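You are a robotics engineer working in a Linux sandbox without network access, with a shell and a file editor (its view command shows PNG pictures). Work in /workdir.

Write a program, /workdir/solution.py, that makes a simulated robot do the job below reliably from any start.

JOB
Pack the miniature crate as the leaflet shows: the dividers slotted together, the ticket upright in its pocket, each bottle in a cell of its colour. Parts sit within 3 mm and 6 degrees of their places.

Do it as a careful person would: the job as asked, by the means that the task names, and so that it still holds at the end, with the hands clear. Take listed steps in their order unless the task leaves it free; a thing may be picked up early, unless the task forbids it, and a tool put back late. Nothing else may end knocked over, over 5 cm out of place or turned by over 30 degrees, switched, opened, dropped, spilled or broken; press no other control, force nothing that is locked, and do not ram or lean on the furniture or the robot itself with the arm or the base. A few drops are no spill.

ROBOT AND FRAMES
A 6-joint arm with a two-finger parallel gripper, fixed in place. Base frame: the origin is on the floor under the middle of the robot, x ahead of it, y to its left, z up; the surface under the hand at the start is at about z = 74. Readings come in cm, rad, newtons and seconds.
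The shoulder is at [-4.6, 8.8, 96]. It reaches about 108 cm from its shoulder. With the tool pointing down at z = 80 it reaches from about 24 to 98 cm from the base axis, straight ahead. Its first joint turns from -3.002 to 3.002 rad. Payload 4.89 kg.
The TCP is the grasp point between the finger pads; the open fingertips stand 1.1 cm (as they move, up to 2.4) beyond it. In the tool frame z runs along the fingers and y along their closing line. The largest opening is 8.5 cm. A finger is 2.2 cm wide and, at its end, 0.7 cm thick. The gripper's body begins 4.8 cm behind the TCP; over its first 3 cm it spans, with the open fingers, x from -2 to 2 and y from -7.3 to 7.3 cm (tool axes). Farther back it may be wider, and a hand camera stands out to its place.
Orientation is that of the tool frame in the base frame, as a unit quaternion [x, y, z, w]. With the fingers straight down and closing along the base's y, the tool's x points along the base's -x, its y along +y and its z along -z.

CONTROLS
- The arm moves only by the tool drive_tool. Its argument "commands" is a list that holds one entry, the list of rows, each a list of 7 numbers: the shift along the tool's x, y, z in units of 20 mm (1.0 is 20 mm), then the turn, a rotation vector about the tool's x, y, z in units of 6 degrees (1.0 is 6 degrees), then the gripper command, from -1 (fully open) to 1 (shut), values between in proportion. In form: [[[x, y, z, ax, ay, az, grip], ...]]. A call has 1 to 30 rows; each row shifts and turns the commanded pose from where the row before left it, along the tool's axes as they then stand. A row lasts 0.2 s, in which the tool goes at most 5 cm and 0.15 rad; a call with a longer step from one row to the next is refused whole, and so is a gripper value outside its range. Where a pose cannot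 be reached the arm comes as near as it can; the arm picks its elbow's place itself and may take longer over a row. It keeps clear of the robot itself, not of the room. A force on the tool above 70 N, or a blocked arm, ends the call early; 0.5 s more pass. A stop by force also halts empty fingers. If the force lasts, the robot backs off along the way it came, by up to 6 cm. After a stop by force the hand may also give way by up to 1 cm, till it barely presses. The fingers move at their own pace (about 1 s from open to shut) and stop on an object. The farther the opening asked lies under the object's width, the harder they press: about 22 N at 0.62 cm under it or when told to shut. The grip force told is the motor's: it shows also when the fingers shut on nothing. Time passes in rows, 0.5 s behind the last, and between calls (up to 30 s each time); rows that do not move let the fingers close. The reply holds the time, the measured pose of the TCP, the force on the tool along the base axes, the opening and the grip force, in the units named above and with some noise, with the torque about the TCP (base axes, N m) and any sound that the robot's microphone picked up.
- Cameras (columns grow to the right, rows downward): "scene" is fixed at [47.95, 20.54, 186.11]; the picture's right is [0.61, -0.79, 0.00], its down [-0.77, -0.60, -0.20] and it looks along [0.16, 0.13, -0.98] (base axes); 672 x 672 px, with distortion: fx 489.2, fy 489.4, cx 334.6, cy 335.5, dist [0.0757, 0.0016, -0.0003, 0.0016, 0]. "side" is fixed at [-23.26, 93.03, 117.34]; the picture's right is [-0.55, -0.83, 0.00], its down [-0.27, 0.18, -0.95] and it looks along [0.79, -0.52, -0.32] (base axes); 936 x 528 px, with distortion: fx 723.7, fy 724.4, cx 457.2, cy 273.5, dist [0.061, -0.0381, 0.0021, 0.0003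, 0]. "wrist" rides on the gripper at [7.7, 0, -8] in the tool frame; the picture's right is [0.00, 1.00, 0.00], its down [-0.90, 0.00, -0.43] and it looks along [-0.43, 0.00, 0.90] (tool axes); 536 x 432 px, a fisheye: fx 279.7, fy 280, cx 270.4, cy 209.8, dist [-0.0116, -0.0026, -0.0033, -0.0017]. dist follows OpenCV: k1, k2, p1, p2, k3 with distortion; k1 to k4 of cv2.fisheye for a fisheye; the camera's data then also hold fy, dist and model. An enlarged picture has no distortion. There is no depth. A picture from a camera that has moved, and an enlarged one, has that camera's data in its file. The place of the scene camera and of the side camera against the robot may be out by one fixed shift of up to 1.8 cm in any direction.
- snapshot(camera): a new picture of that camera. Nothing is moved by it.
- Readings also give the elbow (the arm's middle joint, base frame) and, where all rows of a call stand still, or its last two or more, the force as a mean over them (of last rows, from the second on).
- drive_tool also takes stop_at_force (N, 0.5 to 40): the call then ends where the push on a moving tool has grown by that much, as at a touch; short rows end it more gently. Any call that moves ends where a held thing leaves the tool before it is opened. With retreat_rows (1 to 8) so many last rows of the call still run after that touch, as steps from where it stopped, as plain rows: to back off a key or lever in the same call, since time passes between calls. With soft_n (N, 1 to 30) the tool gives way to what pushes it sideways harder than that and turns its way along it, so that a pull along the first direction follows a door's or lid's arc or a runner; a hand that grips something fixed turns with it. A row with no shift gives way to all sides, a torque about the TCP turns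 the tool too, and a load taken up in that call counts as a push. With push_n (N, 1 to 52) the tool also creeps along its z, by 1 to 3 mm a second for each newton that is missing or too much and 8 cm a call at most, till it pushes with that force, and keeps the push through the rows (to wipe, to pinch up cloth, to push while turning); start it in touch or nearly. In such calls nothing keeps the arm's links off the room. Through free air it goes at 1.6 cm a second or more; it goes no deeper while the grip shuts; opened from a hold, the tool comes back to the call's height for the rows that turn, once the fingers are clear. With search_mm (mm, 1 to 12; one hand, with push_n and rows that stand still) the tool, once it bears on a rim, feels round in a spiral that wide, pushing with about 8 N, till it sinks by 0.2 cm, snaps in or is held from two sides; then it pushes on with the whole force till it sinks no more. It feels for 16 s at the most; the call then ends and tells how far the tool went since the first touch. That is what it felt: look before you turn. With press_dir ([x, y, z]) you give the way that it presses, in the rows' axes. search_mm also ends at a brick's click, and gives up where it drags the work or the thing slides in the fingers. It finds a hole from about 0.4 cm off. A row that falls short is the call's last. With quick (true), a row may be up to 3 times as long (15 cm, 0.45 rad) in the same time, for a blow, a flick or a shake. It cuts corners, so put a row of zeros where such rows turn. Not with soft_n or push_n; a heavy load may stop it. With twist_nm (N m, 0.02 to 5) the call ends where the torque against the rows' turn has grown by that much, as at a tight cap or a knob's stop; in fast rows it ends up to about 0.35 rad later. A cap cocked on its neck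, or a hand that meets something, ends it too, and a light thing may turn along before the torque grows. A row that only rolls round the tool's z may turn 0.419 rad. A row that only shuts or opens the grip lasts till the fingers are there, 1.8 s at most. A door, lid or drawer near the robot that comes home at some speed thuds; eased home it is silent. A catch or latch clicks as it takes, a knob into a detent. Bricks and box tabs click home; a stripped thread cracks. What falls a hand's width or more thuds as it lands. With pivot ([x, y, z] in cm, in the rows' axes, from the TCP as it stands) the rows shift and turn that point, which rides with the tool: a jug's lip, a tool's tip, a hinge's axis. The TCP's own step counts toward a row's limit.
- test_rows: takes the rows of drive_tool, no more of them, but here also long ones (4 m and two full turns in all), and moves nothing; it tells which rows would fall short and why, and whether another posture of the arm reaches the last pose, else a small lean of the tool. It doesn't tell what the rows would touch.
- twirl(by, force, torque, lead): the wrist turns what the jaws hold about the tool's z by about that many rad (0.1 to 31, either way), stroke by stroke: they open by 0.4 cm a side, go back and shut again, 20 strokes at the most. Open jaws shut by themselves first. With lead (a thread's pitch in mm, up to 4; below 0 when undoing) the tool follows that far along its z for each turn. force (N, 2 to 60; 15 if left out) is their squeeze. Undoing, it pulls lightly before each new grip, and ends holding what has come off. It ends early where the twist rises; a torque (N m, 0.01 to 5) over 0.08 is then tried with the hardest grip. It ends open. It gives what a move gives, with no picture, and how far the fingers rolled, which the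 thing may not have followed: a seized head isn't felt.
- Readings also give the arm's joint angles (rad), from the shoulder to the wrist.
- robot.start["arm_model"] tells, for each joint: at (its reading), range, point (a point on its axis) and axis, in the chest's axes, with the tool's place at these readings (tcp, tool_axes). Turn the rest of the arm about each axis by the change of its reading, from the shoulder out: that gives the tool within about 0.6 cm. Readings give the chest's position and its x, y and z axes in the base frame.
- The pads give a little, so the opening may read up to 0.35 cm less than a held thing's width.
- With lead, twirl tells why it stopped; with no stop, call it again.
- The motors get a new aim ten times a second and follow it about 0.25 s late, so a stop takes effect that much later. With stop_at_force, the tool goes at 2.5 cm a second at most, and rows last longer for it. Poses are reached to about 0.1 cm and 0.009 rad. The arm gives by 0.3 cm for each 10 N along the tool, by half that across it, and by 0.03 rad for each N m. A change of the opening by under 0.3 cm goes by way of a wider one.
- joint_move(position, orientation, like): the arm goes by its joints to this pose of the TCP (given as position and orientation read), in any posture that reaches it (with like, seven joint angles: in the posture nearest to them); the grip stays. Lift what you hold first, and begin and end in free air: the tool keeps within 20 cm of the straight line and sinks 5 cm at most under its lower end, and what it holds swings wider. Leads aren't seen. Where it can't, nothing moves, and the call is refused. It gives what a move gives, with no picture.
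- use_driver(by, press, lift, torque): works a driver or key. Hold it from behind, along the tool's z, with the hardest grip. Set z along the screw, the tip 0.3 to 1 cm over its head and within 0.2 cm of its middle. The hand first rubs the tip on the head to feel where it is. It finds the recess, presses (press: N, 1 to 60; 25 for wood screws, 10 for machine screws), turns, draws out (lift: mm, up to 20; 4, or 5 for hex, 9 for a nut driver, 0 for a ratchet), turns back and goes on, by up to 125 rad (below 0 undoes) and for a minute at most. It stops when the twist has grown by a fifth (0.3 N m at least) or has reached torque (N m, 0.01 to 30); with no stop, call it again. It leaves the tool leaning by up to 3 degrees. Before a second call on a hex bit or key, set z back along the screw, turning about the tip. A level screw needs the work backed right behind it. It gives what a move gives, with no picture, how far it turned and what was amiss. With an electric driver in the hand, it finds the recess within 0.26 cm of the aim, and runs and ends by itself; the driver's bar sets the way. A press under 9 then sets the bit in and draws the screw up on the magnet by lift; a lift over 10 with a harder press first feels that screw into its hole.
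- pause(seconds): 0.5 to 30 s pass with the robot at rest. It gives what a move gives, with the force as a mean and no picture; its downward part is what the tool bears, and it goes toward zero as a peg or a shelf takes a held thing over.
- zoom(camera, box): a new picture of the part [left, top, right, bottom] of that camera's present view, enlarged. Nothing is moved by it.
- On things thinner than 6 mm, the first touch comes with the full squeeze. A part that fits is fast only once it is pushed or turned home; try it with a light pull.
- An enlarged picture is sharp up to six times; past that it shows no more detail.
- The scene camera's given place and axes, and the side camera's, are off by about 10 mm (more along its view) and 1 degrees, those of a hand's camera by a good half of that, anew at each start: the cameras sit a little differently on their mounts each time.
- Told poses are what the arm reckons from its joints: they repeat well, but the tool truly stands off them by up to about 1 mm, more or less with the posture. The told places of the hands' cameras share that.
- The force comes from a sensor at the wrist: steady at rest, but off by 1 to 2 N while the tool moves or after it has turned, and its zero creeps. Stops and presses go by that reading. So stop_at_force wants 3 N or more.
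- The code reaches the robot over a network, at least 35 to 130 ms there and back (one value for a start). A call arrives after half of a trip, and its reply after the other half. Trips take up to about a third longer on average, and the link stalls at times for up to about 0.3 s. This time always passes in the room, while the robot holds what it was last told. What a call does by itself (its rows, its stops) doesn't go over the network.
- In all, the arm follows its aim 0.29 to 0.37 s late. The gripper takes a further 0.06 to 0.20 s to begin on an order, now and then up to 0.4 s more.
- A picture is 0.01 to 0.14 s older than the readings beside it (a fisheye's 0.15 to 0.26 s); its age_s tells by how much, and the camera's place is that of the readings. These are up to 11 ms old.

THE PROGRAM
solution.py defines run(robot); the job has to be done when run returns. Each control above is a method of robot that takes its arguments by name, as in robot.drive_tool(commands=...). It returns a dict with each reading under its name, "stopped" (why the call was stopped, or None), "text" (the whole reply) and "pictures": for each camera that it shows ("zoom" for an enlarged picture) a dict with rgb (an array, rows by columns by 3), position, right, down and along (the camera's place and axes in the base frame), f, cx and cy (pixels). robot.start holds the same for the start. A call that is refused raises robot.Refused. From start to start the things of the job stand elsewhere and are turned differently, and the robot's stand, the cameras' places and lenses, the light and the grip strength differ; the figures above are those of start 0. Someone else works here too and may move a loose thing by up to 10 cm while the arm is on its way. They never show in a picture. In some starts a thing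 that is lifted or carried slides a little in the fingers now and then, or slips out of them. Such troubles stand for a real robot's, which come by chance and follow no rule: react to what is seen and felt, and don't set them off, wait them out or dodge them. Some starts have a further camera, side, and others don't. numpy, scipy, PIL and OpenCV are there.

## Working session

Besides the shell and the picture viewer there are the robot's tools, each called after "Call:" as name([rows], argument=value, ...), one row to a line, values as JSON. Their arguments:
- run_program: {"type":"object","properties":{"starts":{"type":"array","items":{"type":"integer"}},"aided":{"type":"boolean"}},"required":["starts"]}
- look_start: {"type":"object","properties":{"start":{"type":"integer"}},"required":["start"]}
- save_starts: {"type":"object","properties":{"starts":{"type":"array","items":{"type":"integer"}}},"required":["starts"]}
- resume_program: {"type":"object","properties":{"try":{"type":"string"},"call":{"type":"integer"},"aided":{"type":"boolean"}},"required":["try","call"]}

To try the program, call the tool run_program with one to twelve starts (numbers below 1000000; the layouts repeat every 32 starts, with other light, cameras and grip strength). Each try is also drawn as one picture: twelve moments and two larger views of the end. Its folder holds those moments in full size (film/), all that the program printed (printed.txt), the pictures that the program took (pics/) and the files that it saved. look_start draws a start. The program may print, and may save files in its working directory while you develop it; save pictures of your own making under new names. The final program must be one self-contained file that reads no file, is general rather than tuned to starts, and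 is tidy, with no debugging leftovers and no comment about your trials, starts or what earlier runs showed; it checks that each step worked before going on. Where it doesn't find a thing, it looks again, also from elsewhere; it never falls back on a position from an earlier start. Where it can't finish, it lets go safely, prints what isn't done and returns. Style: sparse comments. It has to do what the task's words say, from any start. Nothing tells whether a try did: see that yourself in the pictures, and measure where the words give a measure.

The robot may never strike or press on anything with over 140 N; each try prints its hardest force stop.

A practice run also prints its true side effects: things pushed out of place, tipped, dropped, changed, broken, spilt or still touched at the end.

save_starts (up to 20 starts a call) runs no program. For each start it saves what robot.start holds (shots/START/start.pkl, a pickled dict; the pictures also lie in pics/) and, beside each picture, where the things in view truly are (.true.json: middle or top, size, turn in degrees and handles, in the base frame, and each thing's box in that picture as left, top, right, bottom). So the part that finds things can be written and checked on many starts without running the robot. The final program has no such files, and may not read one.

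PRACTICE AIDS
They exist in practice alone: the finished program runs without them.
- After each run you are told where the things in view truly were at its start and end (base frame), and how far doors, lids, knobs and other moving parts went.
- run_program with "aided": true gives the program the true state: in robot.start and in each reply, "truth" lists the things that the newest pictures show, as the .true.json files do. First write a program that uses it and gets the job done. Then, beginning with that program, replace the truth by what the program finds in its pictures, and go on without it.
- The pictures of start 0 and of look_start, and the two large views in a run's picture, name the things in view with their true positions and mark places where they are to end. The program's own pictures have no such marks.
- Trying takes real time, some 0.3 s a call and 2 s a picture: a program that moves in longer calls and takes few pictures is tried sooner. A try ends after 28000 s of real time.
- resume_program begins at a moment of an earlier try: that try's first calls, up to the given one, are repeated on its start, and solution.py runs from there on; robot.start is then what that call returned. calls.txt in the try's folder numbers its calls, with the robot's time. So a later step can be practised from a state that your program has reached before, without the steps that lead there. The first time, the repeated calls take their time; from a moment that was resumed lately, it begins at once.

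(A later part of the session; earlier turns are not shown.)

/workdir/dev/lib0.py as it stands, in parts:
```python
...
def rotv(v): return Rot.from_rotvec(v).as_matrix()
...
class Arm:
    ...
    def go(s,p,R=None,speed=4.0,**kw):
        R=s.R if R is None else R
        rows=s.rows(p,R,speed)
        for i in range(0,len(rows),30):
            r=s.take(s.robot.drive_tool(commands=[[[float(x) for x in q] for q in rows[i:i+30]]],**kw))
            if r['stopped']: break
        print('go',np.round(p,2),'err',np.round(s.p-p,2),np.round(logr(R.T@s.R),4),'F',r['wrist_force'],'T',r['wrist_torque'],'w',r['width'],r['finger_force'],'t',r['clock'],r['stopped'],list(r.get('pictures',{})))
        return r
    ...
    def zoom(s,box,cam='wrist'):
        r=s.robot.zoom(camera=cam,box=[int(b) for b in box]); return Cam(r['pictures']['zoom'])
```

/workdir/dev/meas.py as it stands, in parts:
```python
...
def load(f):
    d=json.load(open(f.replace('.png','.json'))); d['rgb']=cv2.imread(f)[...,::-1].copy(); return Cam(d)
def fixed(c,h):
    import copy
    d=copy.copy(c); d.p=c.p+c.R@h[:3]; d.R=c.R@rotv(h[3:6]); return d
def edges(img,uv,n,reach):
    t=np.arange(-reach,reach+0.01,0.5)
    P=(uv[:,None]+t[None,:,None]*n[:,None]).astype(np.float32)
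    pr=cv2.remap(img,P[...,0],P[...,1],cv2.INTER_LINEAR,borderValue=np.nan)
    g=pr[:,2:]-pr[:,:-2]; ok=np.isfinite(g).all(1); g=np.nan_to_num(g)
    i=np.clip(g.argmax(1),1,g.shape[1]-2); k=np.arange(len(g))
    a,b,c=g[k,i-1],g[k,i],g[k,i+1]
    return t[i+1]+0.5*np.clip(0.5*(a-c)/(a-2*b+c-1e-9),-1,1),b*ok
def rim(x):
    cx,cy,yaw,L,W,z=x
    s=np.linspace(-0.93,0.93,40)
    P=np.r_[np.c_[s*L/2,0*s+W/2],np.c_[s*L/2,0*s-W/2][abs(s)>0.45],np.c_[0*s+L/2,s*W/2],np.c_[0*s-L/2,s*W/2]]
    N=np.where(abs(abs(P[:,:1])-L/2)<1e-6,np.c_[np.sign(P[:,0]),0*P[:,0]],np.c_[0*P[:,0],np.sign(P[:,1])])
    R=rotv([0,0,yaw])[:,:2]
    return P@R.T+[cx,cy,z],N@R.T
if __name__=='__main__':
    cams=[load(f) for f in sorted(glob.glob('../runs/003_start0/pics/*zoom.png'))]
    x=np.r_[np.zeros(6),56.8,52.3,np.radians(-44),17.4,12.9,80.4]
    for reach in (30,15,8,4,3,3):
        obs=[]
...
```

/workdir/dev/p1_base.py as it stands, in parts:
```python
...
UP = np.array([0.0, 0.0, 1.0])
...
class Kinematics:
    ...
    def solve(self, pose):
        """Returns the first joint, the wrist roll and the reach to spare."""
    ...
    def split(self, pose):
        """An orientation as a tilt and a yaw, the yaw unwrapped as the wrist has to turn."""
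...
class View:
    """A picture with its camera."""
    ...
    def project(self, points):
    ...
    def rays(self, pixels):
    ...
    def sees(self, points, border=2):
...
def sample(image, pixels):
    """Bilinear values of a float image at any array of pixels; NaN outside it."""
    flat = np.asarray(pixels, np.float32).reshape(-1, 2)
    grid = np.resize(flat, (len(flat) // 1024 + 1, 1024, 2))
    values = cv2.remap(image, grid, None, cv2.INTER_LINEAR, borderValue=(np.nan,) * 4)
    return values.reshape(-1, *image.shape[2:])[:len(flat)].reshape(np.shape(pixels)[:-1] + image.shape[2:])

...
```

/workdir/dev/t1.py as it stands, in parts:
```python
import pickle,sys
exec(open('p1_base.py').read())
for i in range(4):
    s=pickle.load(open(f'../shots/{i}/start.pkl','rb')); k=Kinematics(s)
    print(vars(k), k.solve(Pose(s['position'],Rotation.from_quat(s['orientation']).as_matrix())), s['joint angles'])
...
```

```bash
cd /workdir/dev; sed -i "s#sorted(glob.glob('../runs/003_start0/pics/\*zoom.png'))#sorted(glob.glob('../runs/003_start0/pics/*zoom.png'))+sorted(glob.glob('../runs/005_start0/pics/*zoom.png'))[1:5]#; s/56.8,52.3,np.radians(-44),17.4,12.9,80.4/54.87,52,-0.782,17.5,13.4,79.5/; s/(30,15,8,4,3,3)/(30,15,8,4,3,3,3,3)/" meas.py; python3 meas.py; cd ..; python3 -c "
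import cv2,numpy as np,glob
f=sorted(glob.glob('runs/005_start0/pics/*zoom.png'))[5:11]
print(f)
ims=[cv2.imread(x) for x in f]
g=lambda i:(255*np.clip(i/120.,0,1)**0.8).astype('uint8')
ims=[g(cv2.resize(i,(536,536))) for i in ims]
cv2.imwrite('v/a.png',np.vstack([np.hstack(ims[:3]),np.hstack(ims[3:6])]))
f=sorted(glob.glob('runs/006_start0/pics/*zoom.png'))
print(f)
ims=[cv2.imread(x) for x in f]
ims=[cv2.resize(i,(536,536)) for i in ims]
cv2.imwrite('v/b.png',np.vstack([np.hstack(ims[:3]),np.hstack(ims[3:6])]))
"
```

```text
30 [-3.31200e-01 -1.15700e-01  1.52180e+00 -2.40000e-03  1.23000e-02
 -1.18000e-02  5.49225e+01  5.19873e+01 -7.72600e-01  1.74521e+01
  1.34261e+01  7.91857e+01] 0.4375712719433179 1315
15 [-2.37300e-01 -1.27300e-01  1.53910e+00 -3.00000e-03  7.90000e-03
 -7.40000e-03  5.49003e+01  5.20017e+01 -7.79800e-01  1.74473e+01
  1.33788e+01  7.92148e+01] 0.2906628429955354 1344
8 [-2.03900e-01 -1.18100e-01  1.54750e+00 -2.60000e-03  6.40000e-03
 -6.40000e-03  5.48906e+01  5.20058e+01 -7.82000e-01  1.74570e+01
  1.33708e+01  7.92136e+01] 0.2600898359555033 1323
4 [-1.83700e-01 -9.35000e-02  1.55250e+00 -1.50000e-03  5.40000e-03
 -5.10000e-03  5.48871e+01  5.20100e+01 -7.83800e-01  1.74661e+01
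  1.33768e+01  7.92116e+01] 0.20356697833239723 1260
3 [-1.80500e-01 -8.65000e-02  1.55950e+00 -1.10000e-03  5.20000e-03
 -4.90000e-03  5.48864e+01  5.20100e+01 -7.84100e-01  1.74669e+01
  1.33773e+01  7.92066e+01] 0.202737339820381 1232
3 [-1.80400e-01 -8.70000e-02  1.55920e+00 -1.10000e-03  5.20000e-03
 -4.90000e-03  5.48862e+01  5.20105e+01 -7.84100e-01  1.74671e+01
  1.33775e+01  7.92067e+01] 0.19956233305502377 1231
3 [-1.78700e-01 -8.59000e-02  1.56100e+00 -1.00000e-03  5.10000e-03
 -4.80000e-03  5.48864e+01  5.20104e+01 -7.84300e-01  1.74660e+01
  1.33767e+01  7.92061e+01] 0.19814083497001903 1231
3 [-1.79600e-01 -8.63000e-02  1.56070e+00 -1.10000e-03  5.20000e-03
 -4.90000e-03  5.48864e+01  5.20105e+01 -7.84200e-01  1.74661e+01
  1.33770e+01  7.92064e+01] 0.1988534864780308 1230
[0.00740733 0.00605084 0.00921868 0.00029479 0.00036244 0.0004569
 0.00128378 0.00141241 0.00052976 0.0072639  0.00649092 0.00842577]
['runs/005_start0/pics/021_zoom.png', 'runs/005_start0/pics/025_zoom.png', 'runs/005_start0/pics/028_zoom.png', 'runs/005_start0/pics/032_zoom.png', 'runs/005_start0/pics/035_zoom.png', 'runs/005_start0/pics/039_zoom.png']
['runs/006_start0/pics/003_zoom.png', 'runs/006_start0/pics/007_zoom.png', 'runs/006_start0/pics/010_zoom.png', 'runs/006_start0/pics/014_zoom.png', 'runs/006_start0/pics/017_zoom.png', 'runs/006_start0/pics/022_zoom.png', 'runs/006_start0/pics/026_zoom.png']
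```

View /workdir/v/a.png

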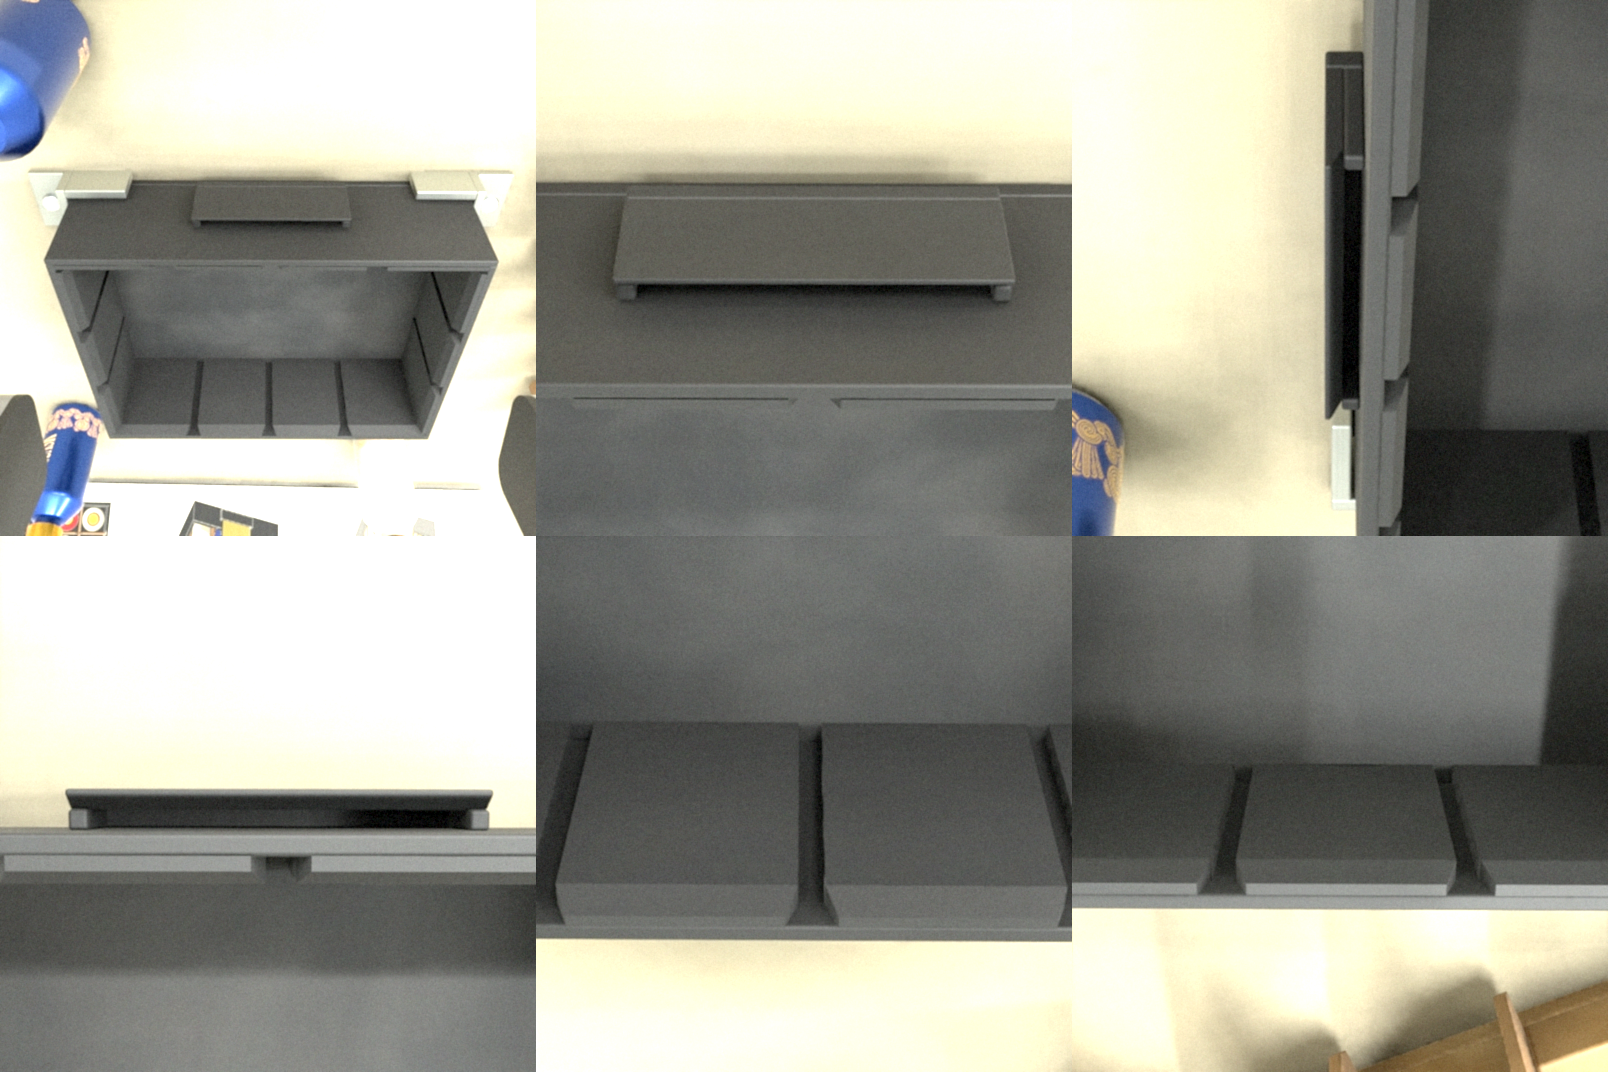

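View /workdir/v/b.png

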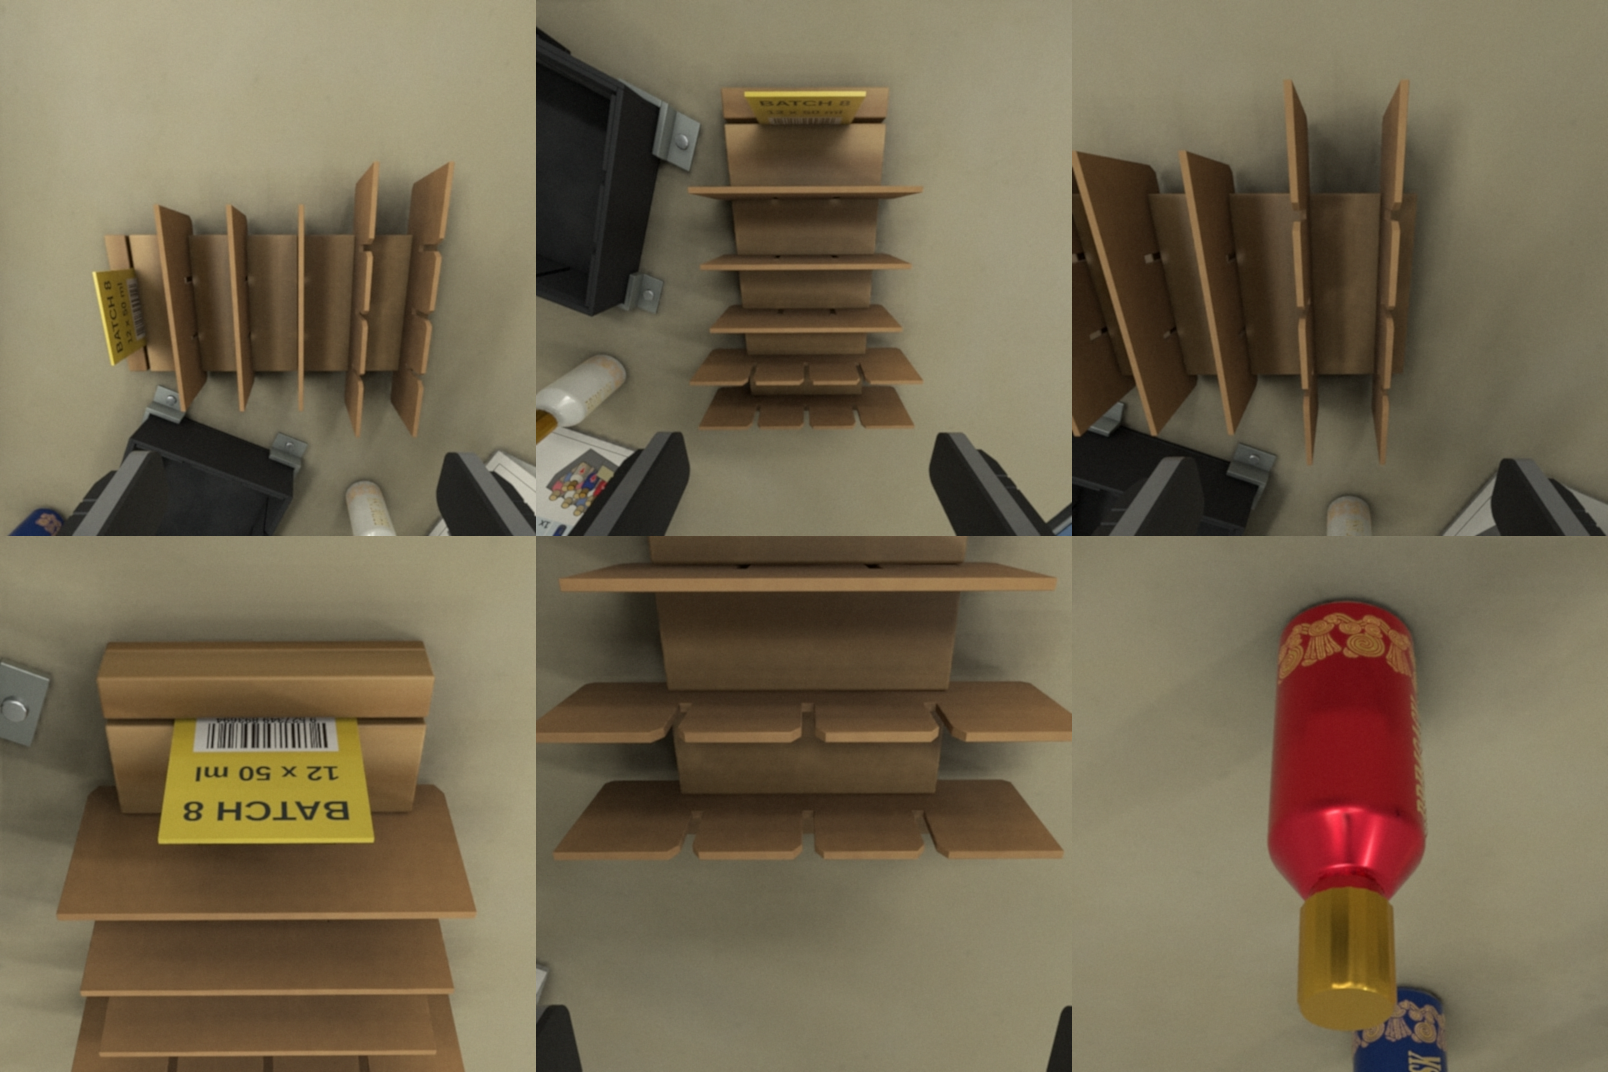

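```bash
cd /workdir/dev; cat > meas2.py <<'E'
from meas import *
cams=[load(f) for f in sorted(glob.glob('../runs/003_start0/pics/*zoom.png'))+sorted(glob.glob('../runs/005_start0/pics/*zoom.png'))[1:5]]
x0=np.load('x0.npy')
def fx(c,x):
    d=fixed(c,x); d.f=c.f*(1+x[12]); return d
for free in (0,1):
  x=np.r_[x0,0]
  for reach in (4,3,3):
    obs=[]
    for c in cams:
        d=fx(c,x); P,N=rim(x[6:12]); uv=d.project(P); T=np.cross(UP,N)
        tt=d.project(P+0.01*T)-uv; n=np.c_[tt[:,1],-tt[:,0]]; n/=np.linalg.norm(n,axis=1,keepdims=True)
        n*=np.sign(((d.project(P+0.01*N)-uv)*n).sum(1))[:,None]
        g=cv2.GaussianBlur(c.rgb.astype(np.float32).mean(2),(0,0),1.0)
        o,s=edges(g,uv,n,reach); ok=(s>8)&(((d.p-P)*N).sum(1)<-0.3)
        obs.append((uv+o[:,None]*n,n,ok))
    def res(x):
        P,N=rim(x[6:12])
        return np.concatenate([((fx(c,x).project(P)-u)*n).sum(1)[ok] for c,(u,n,ok) in zip(cams,obs)]+[x[:3]/0.5*0.3,x[3:6]/0.01*0.3,x[12:]*(1 if free else 1e5)])
    r=least_squares(res,x,loss='cauchy',f_scale=0.5,x_scale='jac'); x=r.x
  print(np.round(x,4).tolist(),np.median(abs(r.fun)))
  P,N=rim(x[6:12])
  for c,(u,n,ok) in zip(cams,obs):
    e=((fx(c,x).project(P)-u)*n).sum(1)*np.linalg.norm(P-c.p,axis=1)/c.f[0]*10
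    k=np.round(np.arctan2(N[:,1],N[:,0]),2)
    print([round(float(np.median(e[ok&(k==q)])),2) if (ok&(k==q)).sum()>5 else None for q in np.unique(k)])
x=x0
C=rotv([0,0,x[8]]); c0=np.array([x[6],x[7],74])
def tri(obs,R=C,o=c0):
    A=np.zeros((3,3));b=np.zeros(3)
    for f,uv in obs:
        c=fixed(load(f'../runs/{f}_zoom.png'.replace(':','_start0/pics/')),x); d=c.rays([uv])[0]; M=np.eye(3)-np.outer(d,d); A+=M;b+=M@c.p
    return np.round((np.linalg.solve(A,b)-o)@R,2)
def pl(f,uvs,ax,val,R=C,o=c0):
    c=fixed(load(f'../runs/{f}_zoom.png'.replace(':','_start0/pics/')),x); d=c.rays(uvs)@R; p=(c.p-o)@R
    return np.round(p+d*((val-p[ax])/d[:,ax])[:,None],2).tolist()
print('lip',tri([('005:025',(78,281)),('005:032',(66,254))]),tri([('005:025',(478,282)),('005:032',(492,254))]))
print('post',tri([('005:025',(100,297)),('005:032',(89,291))]),tri([('005:025',(457,298)),('005:032',(470,292))]))
print('wall',pl('005:025',[(268,184),(268,385)],1,-6.69),'pocket front',pl('005:025',[(268,186),(268,198)],1,-7.2))
print('post top',pl('005:032',[(70,274),(89,274),(89,291),(470,274),(488,274)],2,3.0))
print('rim',pl('005:032',[(268,293),(268,318),(252,325),(312,325),(268,335),(268,347)],2,5.2))
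print('back groove',pl('005:035',[(262,190),(286,190),(261,348),(288,348),(57,188),(22,348),(493,190),(527,348)],1,6.0))
print('side groove',pl('005:039',[(163,230),(180,230),(364,232),(380,232),(141,322),(165,322),(382,324),(406,324)],0,-8.05))
K=rotv([0,0,np.radians(-21)]);k0=np.array([39.8,68.6,74])
print('ticket',pl('006:014',[(159,306),(373,305),(172,182),(357,182)],1,-12,K,k0))
print('rack',tri([('006:014',(98,143)),('006:003',(107,236))],K,k0),tri([('006:014',(433,141)),('006:003',(107,236))],K,k0))
print('short',pl('006:014',[(57,381),(475,379),(86,260),(97,250),(435,249),(445,260)],1,-8.15,K,k0))
print('long',pl('006:017',[(19,321),(526,319),(157,321),(165,312),(262,320),(270,312),(68,247),(470,244),(62,253)],1,7.85,K,k0))
b0=np.array([60.2,15.7,74])
print('bottle',pl('006:022',[(227,440),(324,440),(197,310),(353,310),(234,360),(320,360)],0,0,np.eye(3),b0),pl('006:022',[(275,65)],0,-1.7,np.eye(3),b0),pl('006:022',[(275,352),(275,452)],0,-0.95,np.eye(3),b0),pl('006:022',[(275,493)],2,9.8,np.eye(3),b0))
E
python3 meas2.py
```

```text
[-0.1805, -0.0873, 1.5602, -0.0011, 0.0052, -0.0049, 54.8865, 52.0107, -0.7842, 17.4673, 13.3773, 79.2055, -0.0] 0.20159819996911021
[0.09, -0.07, -0.14, 0.03]
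[-0.06, 0.07, None, -0.13]
[-0.2, 0.02, None, -0.04]
[-0.09, -0.1, None, 0.09]
[1.0, 0.22, -0.23, 0.39]
[-0.13, -0.29, 0.23, 0.28]
[-0.16, 0.16, None, -0.14]
[-0.26, -0.06, 0.22, -0.15]
[0.16, 0.0, -0.11, -0.01]
[0.3, 0.05, -0.04, 0.1]
[-0.15, -0.13, -0.15, -0.18]
[-0.1832, -0.114, 1.6166, -0.0024, 0.0053, -0.0051, 54.8829, 52.0082, -0.7838, 17.5288, 13.4269, 79.192, -0.0062] 0.186145255880593
[0.0, -0.07, 0.01, 0.05]
[-0.1, -0.0, None, -0.08]
[-0.27, -0.06, None, -0.13]
[-0.11, -0.14, None, 0.05]
[1.24, 0.26, -0.28, 0.34]
[-0.04, -0.14, 0.2, 0.08]
[-0.44, 0.17, None, -0.17]
[-0.09, -0.02, 0.3, -0.07]
[0.18, 0.0, -0.11, 0.02]
[0.35, 0.04, -0.06, 0.12]
[-0.06, -0.11, -0.16, -0.17]
lip [ 3.13 -7.25  3.55] [-3.19 -7.26  3.55]
post [ 2.84 -6.7   3.27] [-2.94 -6.7   3.26]
wall [[0.13, -6.69, 0.04], [0.13, -6.69, 5.35]] pocket front [[0.13, -7.2, 0.84], [0.13, -7.2, 1.2]]
post top [[3.17, -6.96, 3.0], [2.87, -6.96, 3.0], [2.88, -6.7, 3.0], [-2.98, -6.97, 3.0], [-3.26, -6.97, 3.0]]
rim [[0.13, -6.7, 5.2], [0.13, -6.37, 5.2], [0.35, -6.28, 5.2], [-0.46, -6.28, 5.2], [0.13, -6.14, 5.2], [0.13, -5.98, 5.2]]
back groove [[0.22, 6.0, 0.44], [-0.21, 6.0, 0.43], [0.22, 6.0, 4.8], [-0.19, 6.0, 4.79], [3.9, 6.0, 0.42], [3.83, 6.0, 4.84], [-3.93, 6.0, 0.38], [-3.82, 6.0, 4.75]]
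side groove [[-8.05, 2.18, 0.64], [-8.05, 1.84, 0.63], [-8.05, -1.89, 0.68], [-8.05, -2.21, 0.68], [-8.05, 2.18, 4.93], [-8.05, 1.79, 4.93], [-8.05, -1.8, 4.96], [-8.05, -2.2, 4.95]]
ticket [[2.87, -12.0, 7.52], [-2.53, -12.0, 7.46], [3.05, -12.0, 2.07], [-2.62, -12.0, 2.03]]
rack [ -0.06 -13.68   4.08] [ -4.71 -13.41   1.95]
short [[6.32, -8.15, 6.74], [-6.05, -8.15, 6.64], [6.45, -8.15, 1.26], [6.16, -8.15, 0.72], [-5.89, -8.15, 0.6], [-6.14, -8.15, 1.21]]
long [[7.99, 7.85, 7.17], [-8.1, 7.85, 6.86], [3.66, 7.85, 7.12], [3.5, 7.85, 6.54], [0.35, 7.85, 7.02], [0.1, 7.85, 6.5], [8.24, 7.85, 1.28], [-8.15, 7.85, 0.7], [8.29, 7.85, 1.88]]
bottle [[0.0, -0.9, 9.06], [0.0, 1.02, 9.05], [0.0, -1.64, 6.08], [0.0, 1.75, 6.06], [0.0, -0.8, 7.29], [0.0, 1.0, 7.28]] [[-1.7, 0.05, 0.2]] [[-0.95, 0.05, 7.67], [-0.95, 0.04, 9.78]] [[0.7, 0.06, 9.8]]
```

```bash
cd /workdir/dev; cat > col.py <<'E'
import pickle,json
exec(open('p1_base.py').read())
out=[]
for i in range(16):
    s=pickle.load(open(f'../shots/{i}/start.pkl','rb'))
    line=f'{i:2d}'
    for cam in ('scene','wrist'):
        v=View(s['pictures'][cam]); L=np.log(cv2.GaussianBlur(v.rgb.astype(np.float32),(0,0),0.8)+3)
        g=np.stack(np.meshgrid(np.arange(20,80,1.),np.arange(20,80,1.),[74.]),-1).reshape(-1,3)
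        g=g[v.sees(g)]; c=sample(L,v.project(g)); c=c[c[:,1]>np.percentile(c[:,1],35)]
        m=np.median(c,0); a0=np.median(c[:,0]-c[:,1]); b0=np.median(c[:,2]-c[:,1])
        line+=f' {cam} G {np.exp(m[1]):.0f} a {a0:.2f} b {b0:.2f} sd {np.median(abs(c[:,0]-c[:,1]-a0)):.3f}'
        if cam=='scene':
            F=np.stack([L[...,0]-L[...,1]-a0,L[...,2]-L[...,1]-b0,L[...,1]-m[1]],-1)
            th=json.load(open(f'../shots/{i}/pics/000_scene.true.json'))['things']
            for t in th:
                l,tp,r,b=t['box']; out.append((t['name'].split()[1] if 'mini' in t['name'] else t['name'].split()[1],F[tp:b,l:r].reshape(-1,3)))
    print(line)
W=500
ims=[]
for name in ('red','blue','white','divider','ticket'):
    P=np.concatenate([f for n,f in out if n==name])
    row=[]
    for (ix,iy,rng) in ((0,1,[[-1,2.5],[-2.2,1.8]]),(2,1,[[-2.5,1.0],[-2.2,1.8]])):
        H,_,_=np.histogram2d(P[:,ix],P[:,iy],bins=[175,200],range=rng)
        im=cv2.resize((np.log1p(H.T[::-1])*45).clip(0,255).astype('uint8'),None,fx=2,fy=2,interpolation=0); im=cv2.applyColorMap(im,cv2.COLORMAP_INFERNO)
        for x in np.arange(rng[0][0],rng[0][1],0.5): cv2.line(im,(int((x-rng[0][0])*100),0),(int((x-rng[0][0])*100),400),(70,70,70) if abs(x)>.01 else (0,160,0))
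        for y in np.arange(-2,1.8,0.5): cv2.line(im,(0,int((1.8-y)*100)),(350,int((1.8-y)*100)),(70,70,70) if abs(y)>.01 else (0,160,0))
        cv2.putText(im,name,(5,20),0,0.6,(255,255,255)); row.append(im)
    ims.append(np.vstack(row))
cv2.imwrite('../v/a.png',np.hstack(ims))
E
python3 col.py
```

```text
 0 scene G 137 a 0.05 b -0.22 sd 0.004 wrist G 150 a 0.04 b -0.20 sd 0.004
 1 scene G 115 a 0.08 b -0.20 sd 0.004 wrist G 129 a 0.10 b -0.23 sd 0.007
 2 scene G 126 a 0.11 b -0.20 sd 0.003 wrist G 130 a 0.13 b -0.23 sd 0.006
 3 scene G 107 a 0.05 b -0.23 sd 0.005 wrist G 159 a 0.04 b -0.22 sd 0.005
 4 scene G 117 a 0.04 b -0.17 sd 0.003 wrist G 128 a -0.04 b -0.15 sd 0.004
 5 scene G 123 a 0.10 b -0.22 sd 0.005 wrist G 154 a 0.09 b -0.23 sd 0.004
 6 scene G 128 a 0.05 b -0.18 sd 0.005 wrist G 147 a 0.07 b -0.19 sd 0.005
 7 scene G 124 a 0.09 b -0.20 sd 0.007 wrist G 145 a 0.09 b -0.22 sd 0.007Traceback (most recent call last):
  File "/workdir/dev/col.py", line 17, in <module>
    l,tp,r,b=t['box']; out.append((t['name'].split()[1] if 'mini' in t['name'] else t['name'].split()[1],F[tp:b,l:r].reshape(-1,3)))
             ~^^^^^^^
KeyError: 'box'
```

View /workdir/v/a.png

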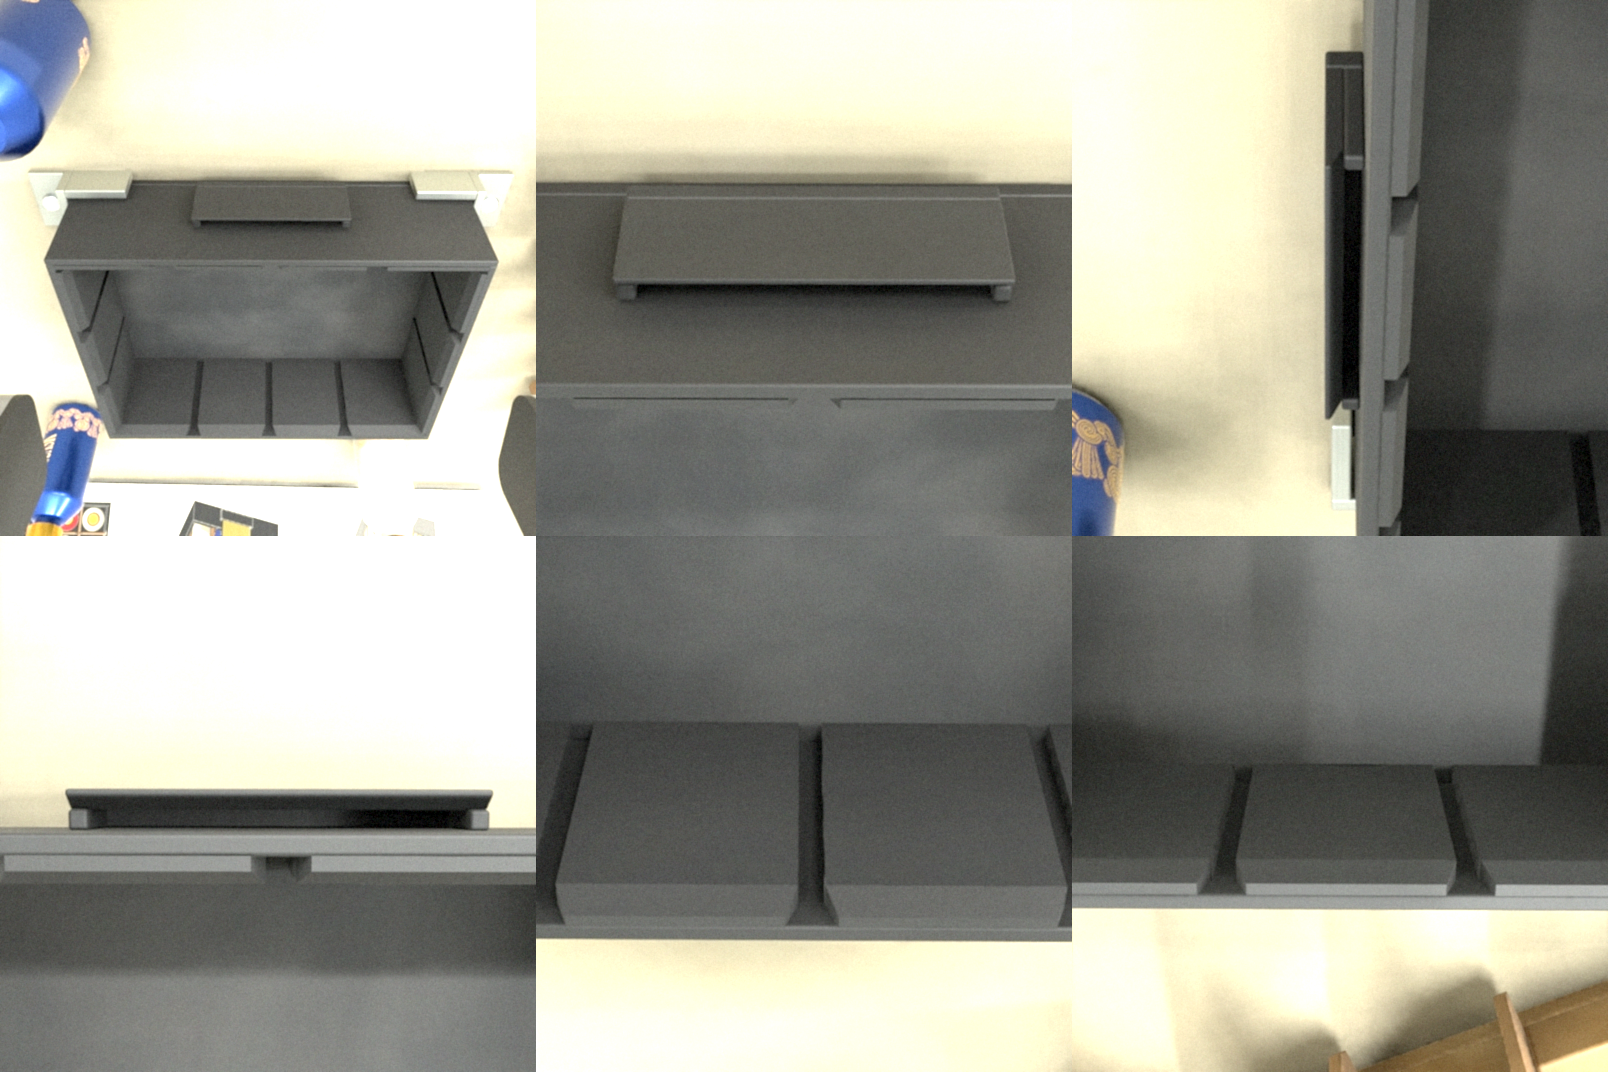

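```bash
cd /workdir/dev; sed -i "s/            for t in th:/            for t in [t for t in th if 'box' in t]:/" col.py; python3 col.py | tail -8 && cp ../v/a.png ../v/col.png
```

```text
 8 scene G 120 a 0.07 b -0.21 sd 0.005 wrist G 110 a 0.11 b -0.22 sd 0.006
 9 scene G 123 a 0.07 b -0.20 sd 0.004 wrist G 169 a 0.06 b -0.20 sd 0.003
10 scene G 133 a 0.11 b -0.24 sd 0.005 wrist G 156 a 0.09 b -0.22 sd 0.003
11 scene G 127 a 0.09 b -0.22 sd 0.005 wrist G 157 a 0.07 b -0.17 sd 0.003
12 scene G 110 a 0.11 b -0.18 sd 0.005 wrist G 114 a 0.07 b -0.21 sd 0.018
13 scene G 124 a 0.06 b -0.20 sd 0.004 wrist G 128 a 0.11 b -0.24 sd 0.006
14 scene G 136 a 0.07 b -0.17 sd 0.003 wrist G 134 a 0.02 b -0.13 sd 0.003
15 scene G 123 a 0.01 b -0.21 sd 0.004 wrist G 123 a 0.08 b -0.24 sd 0.004
```

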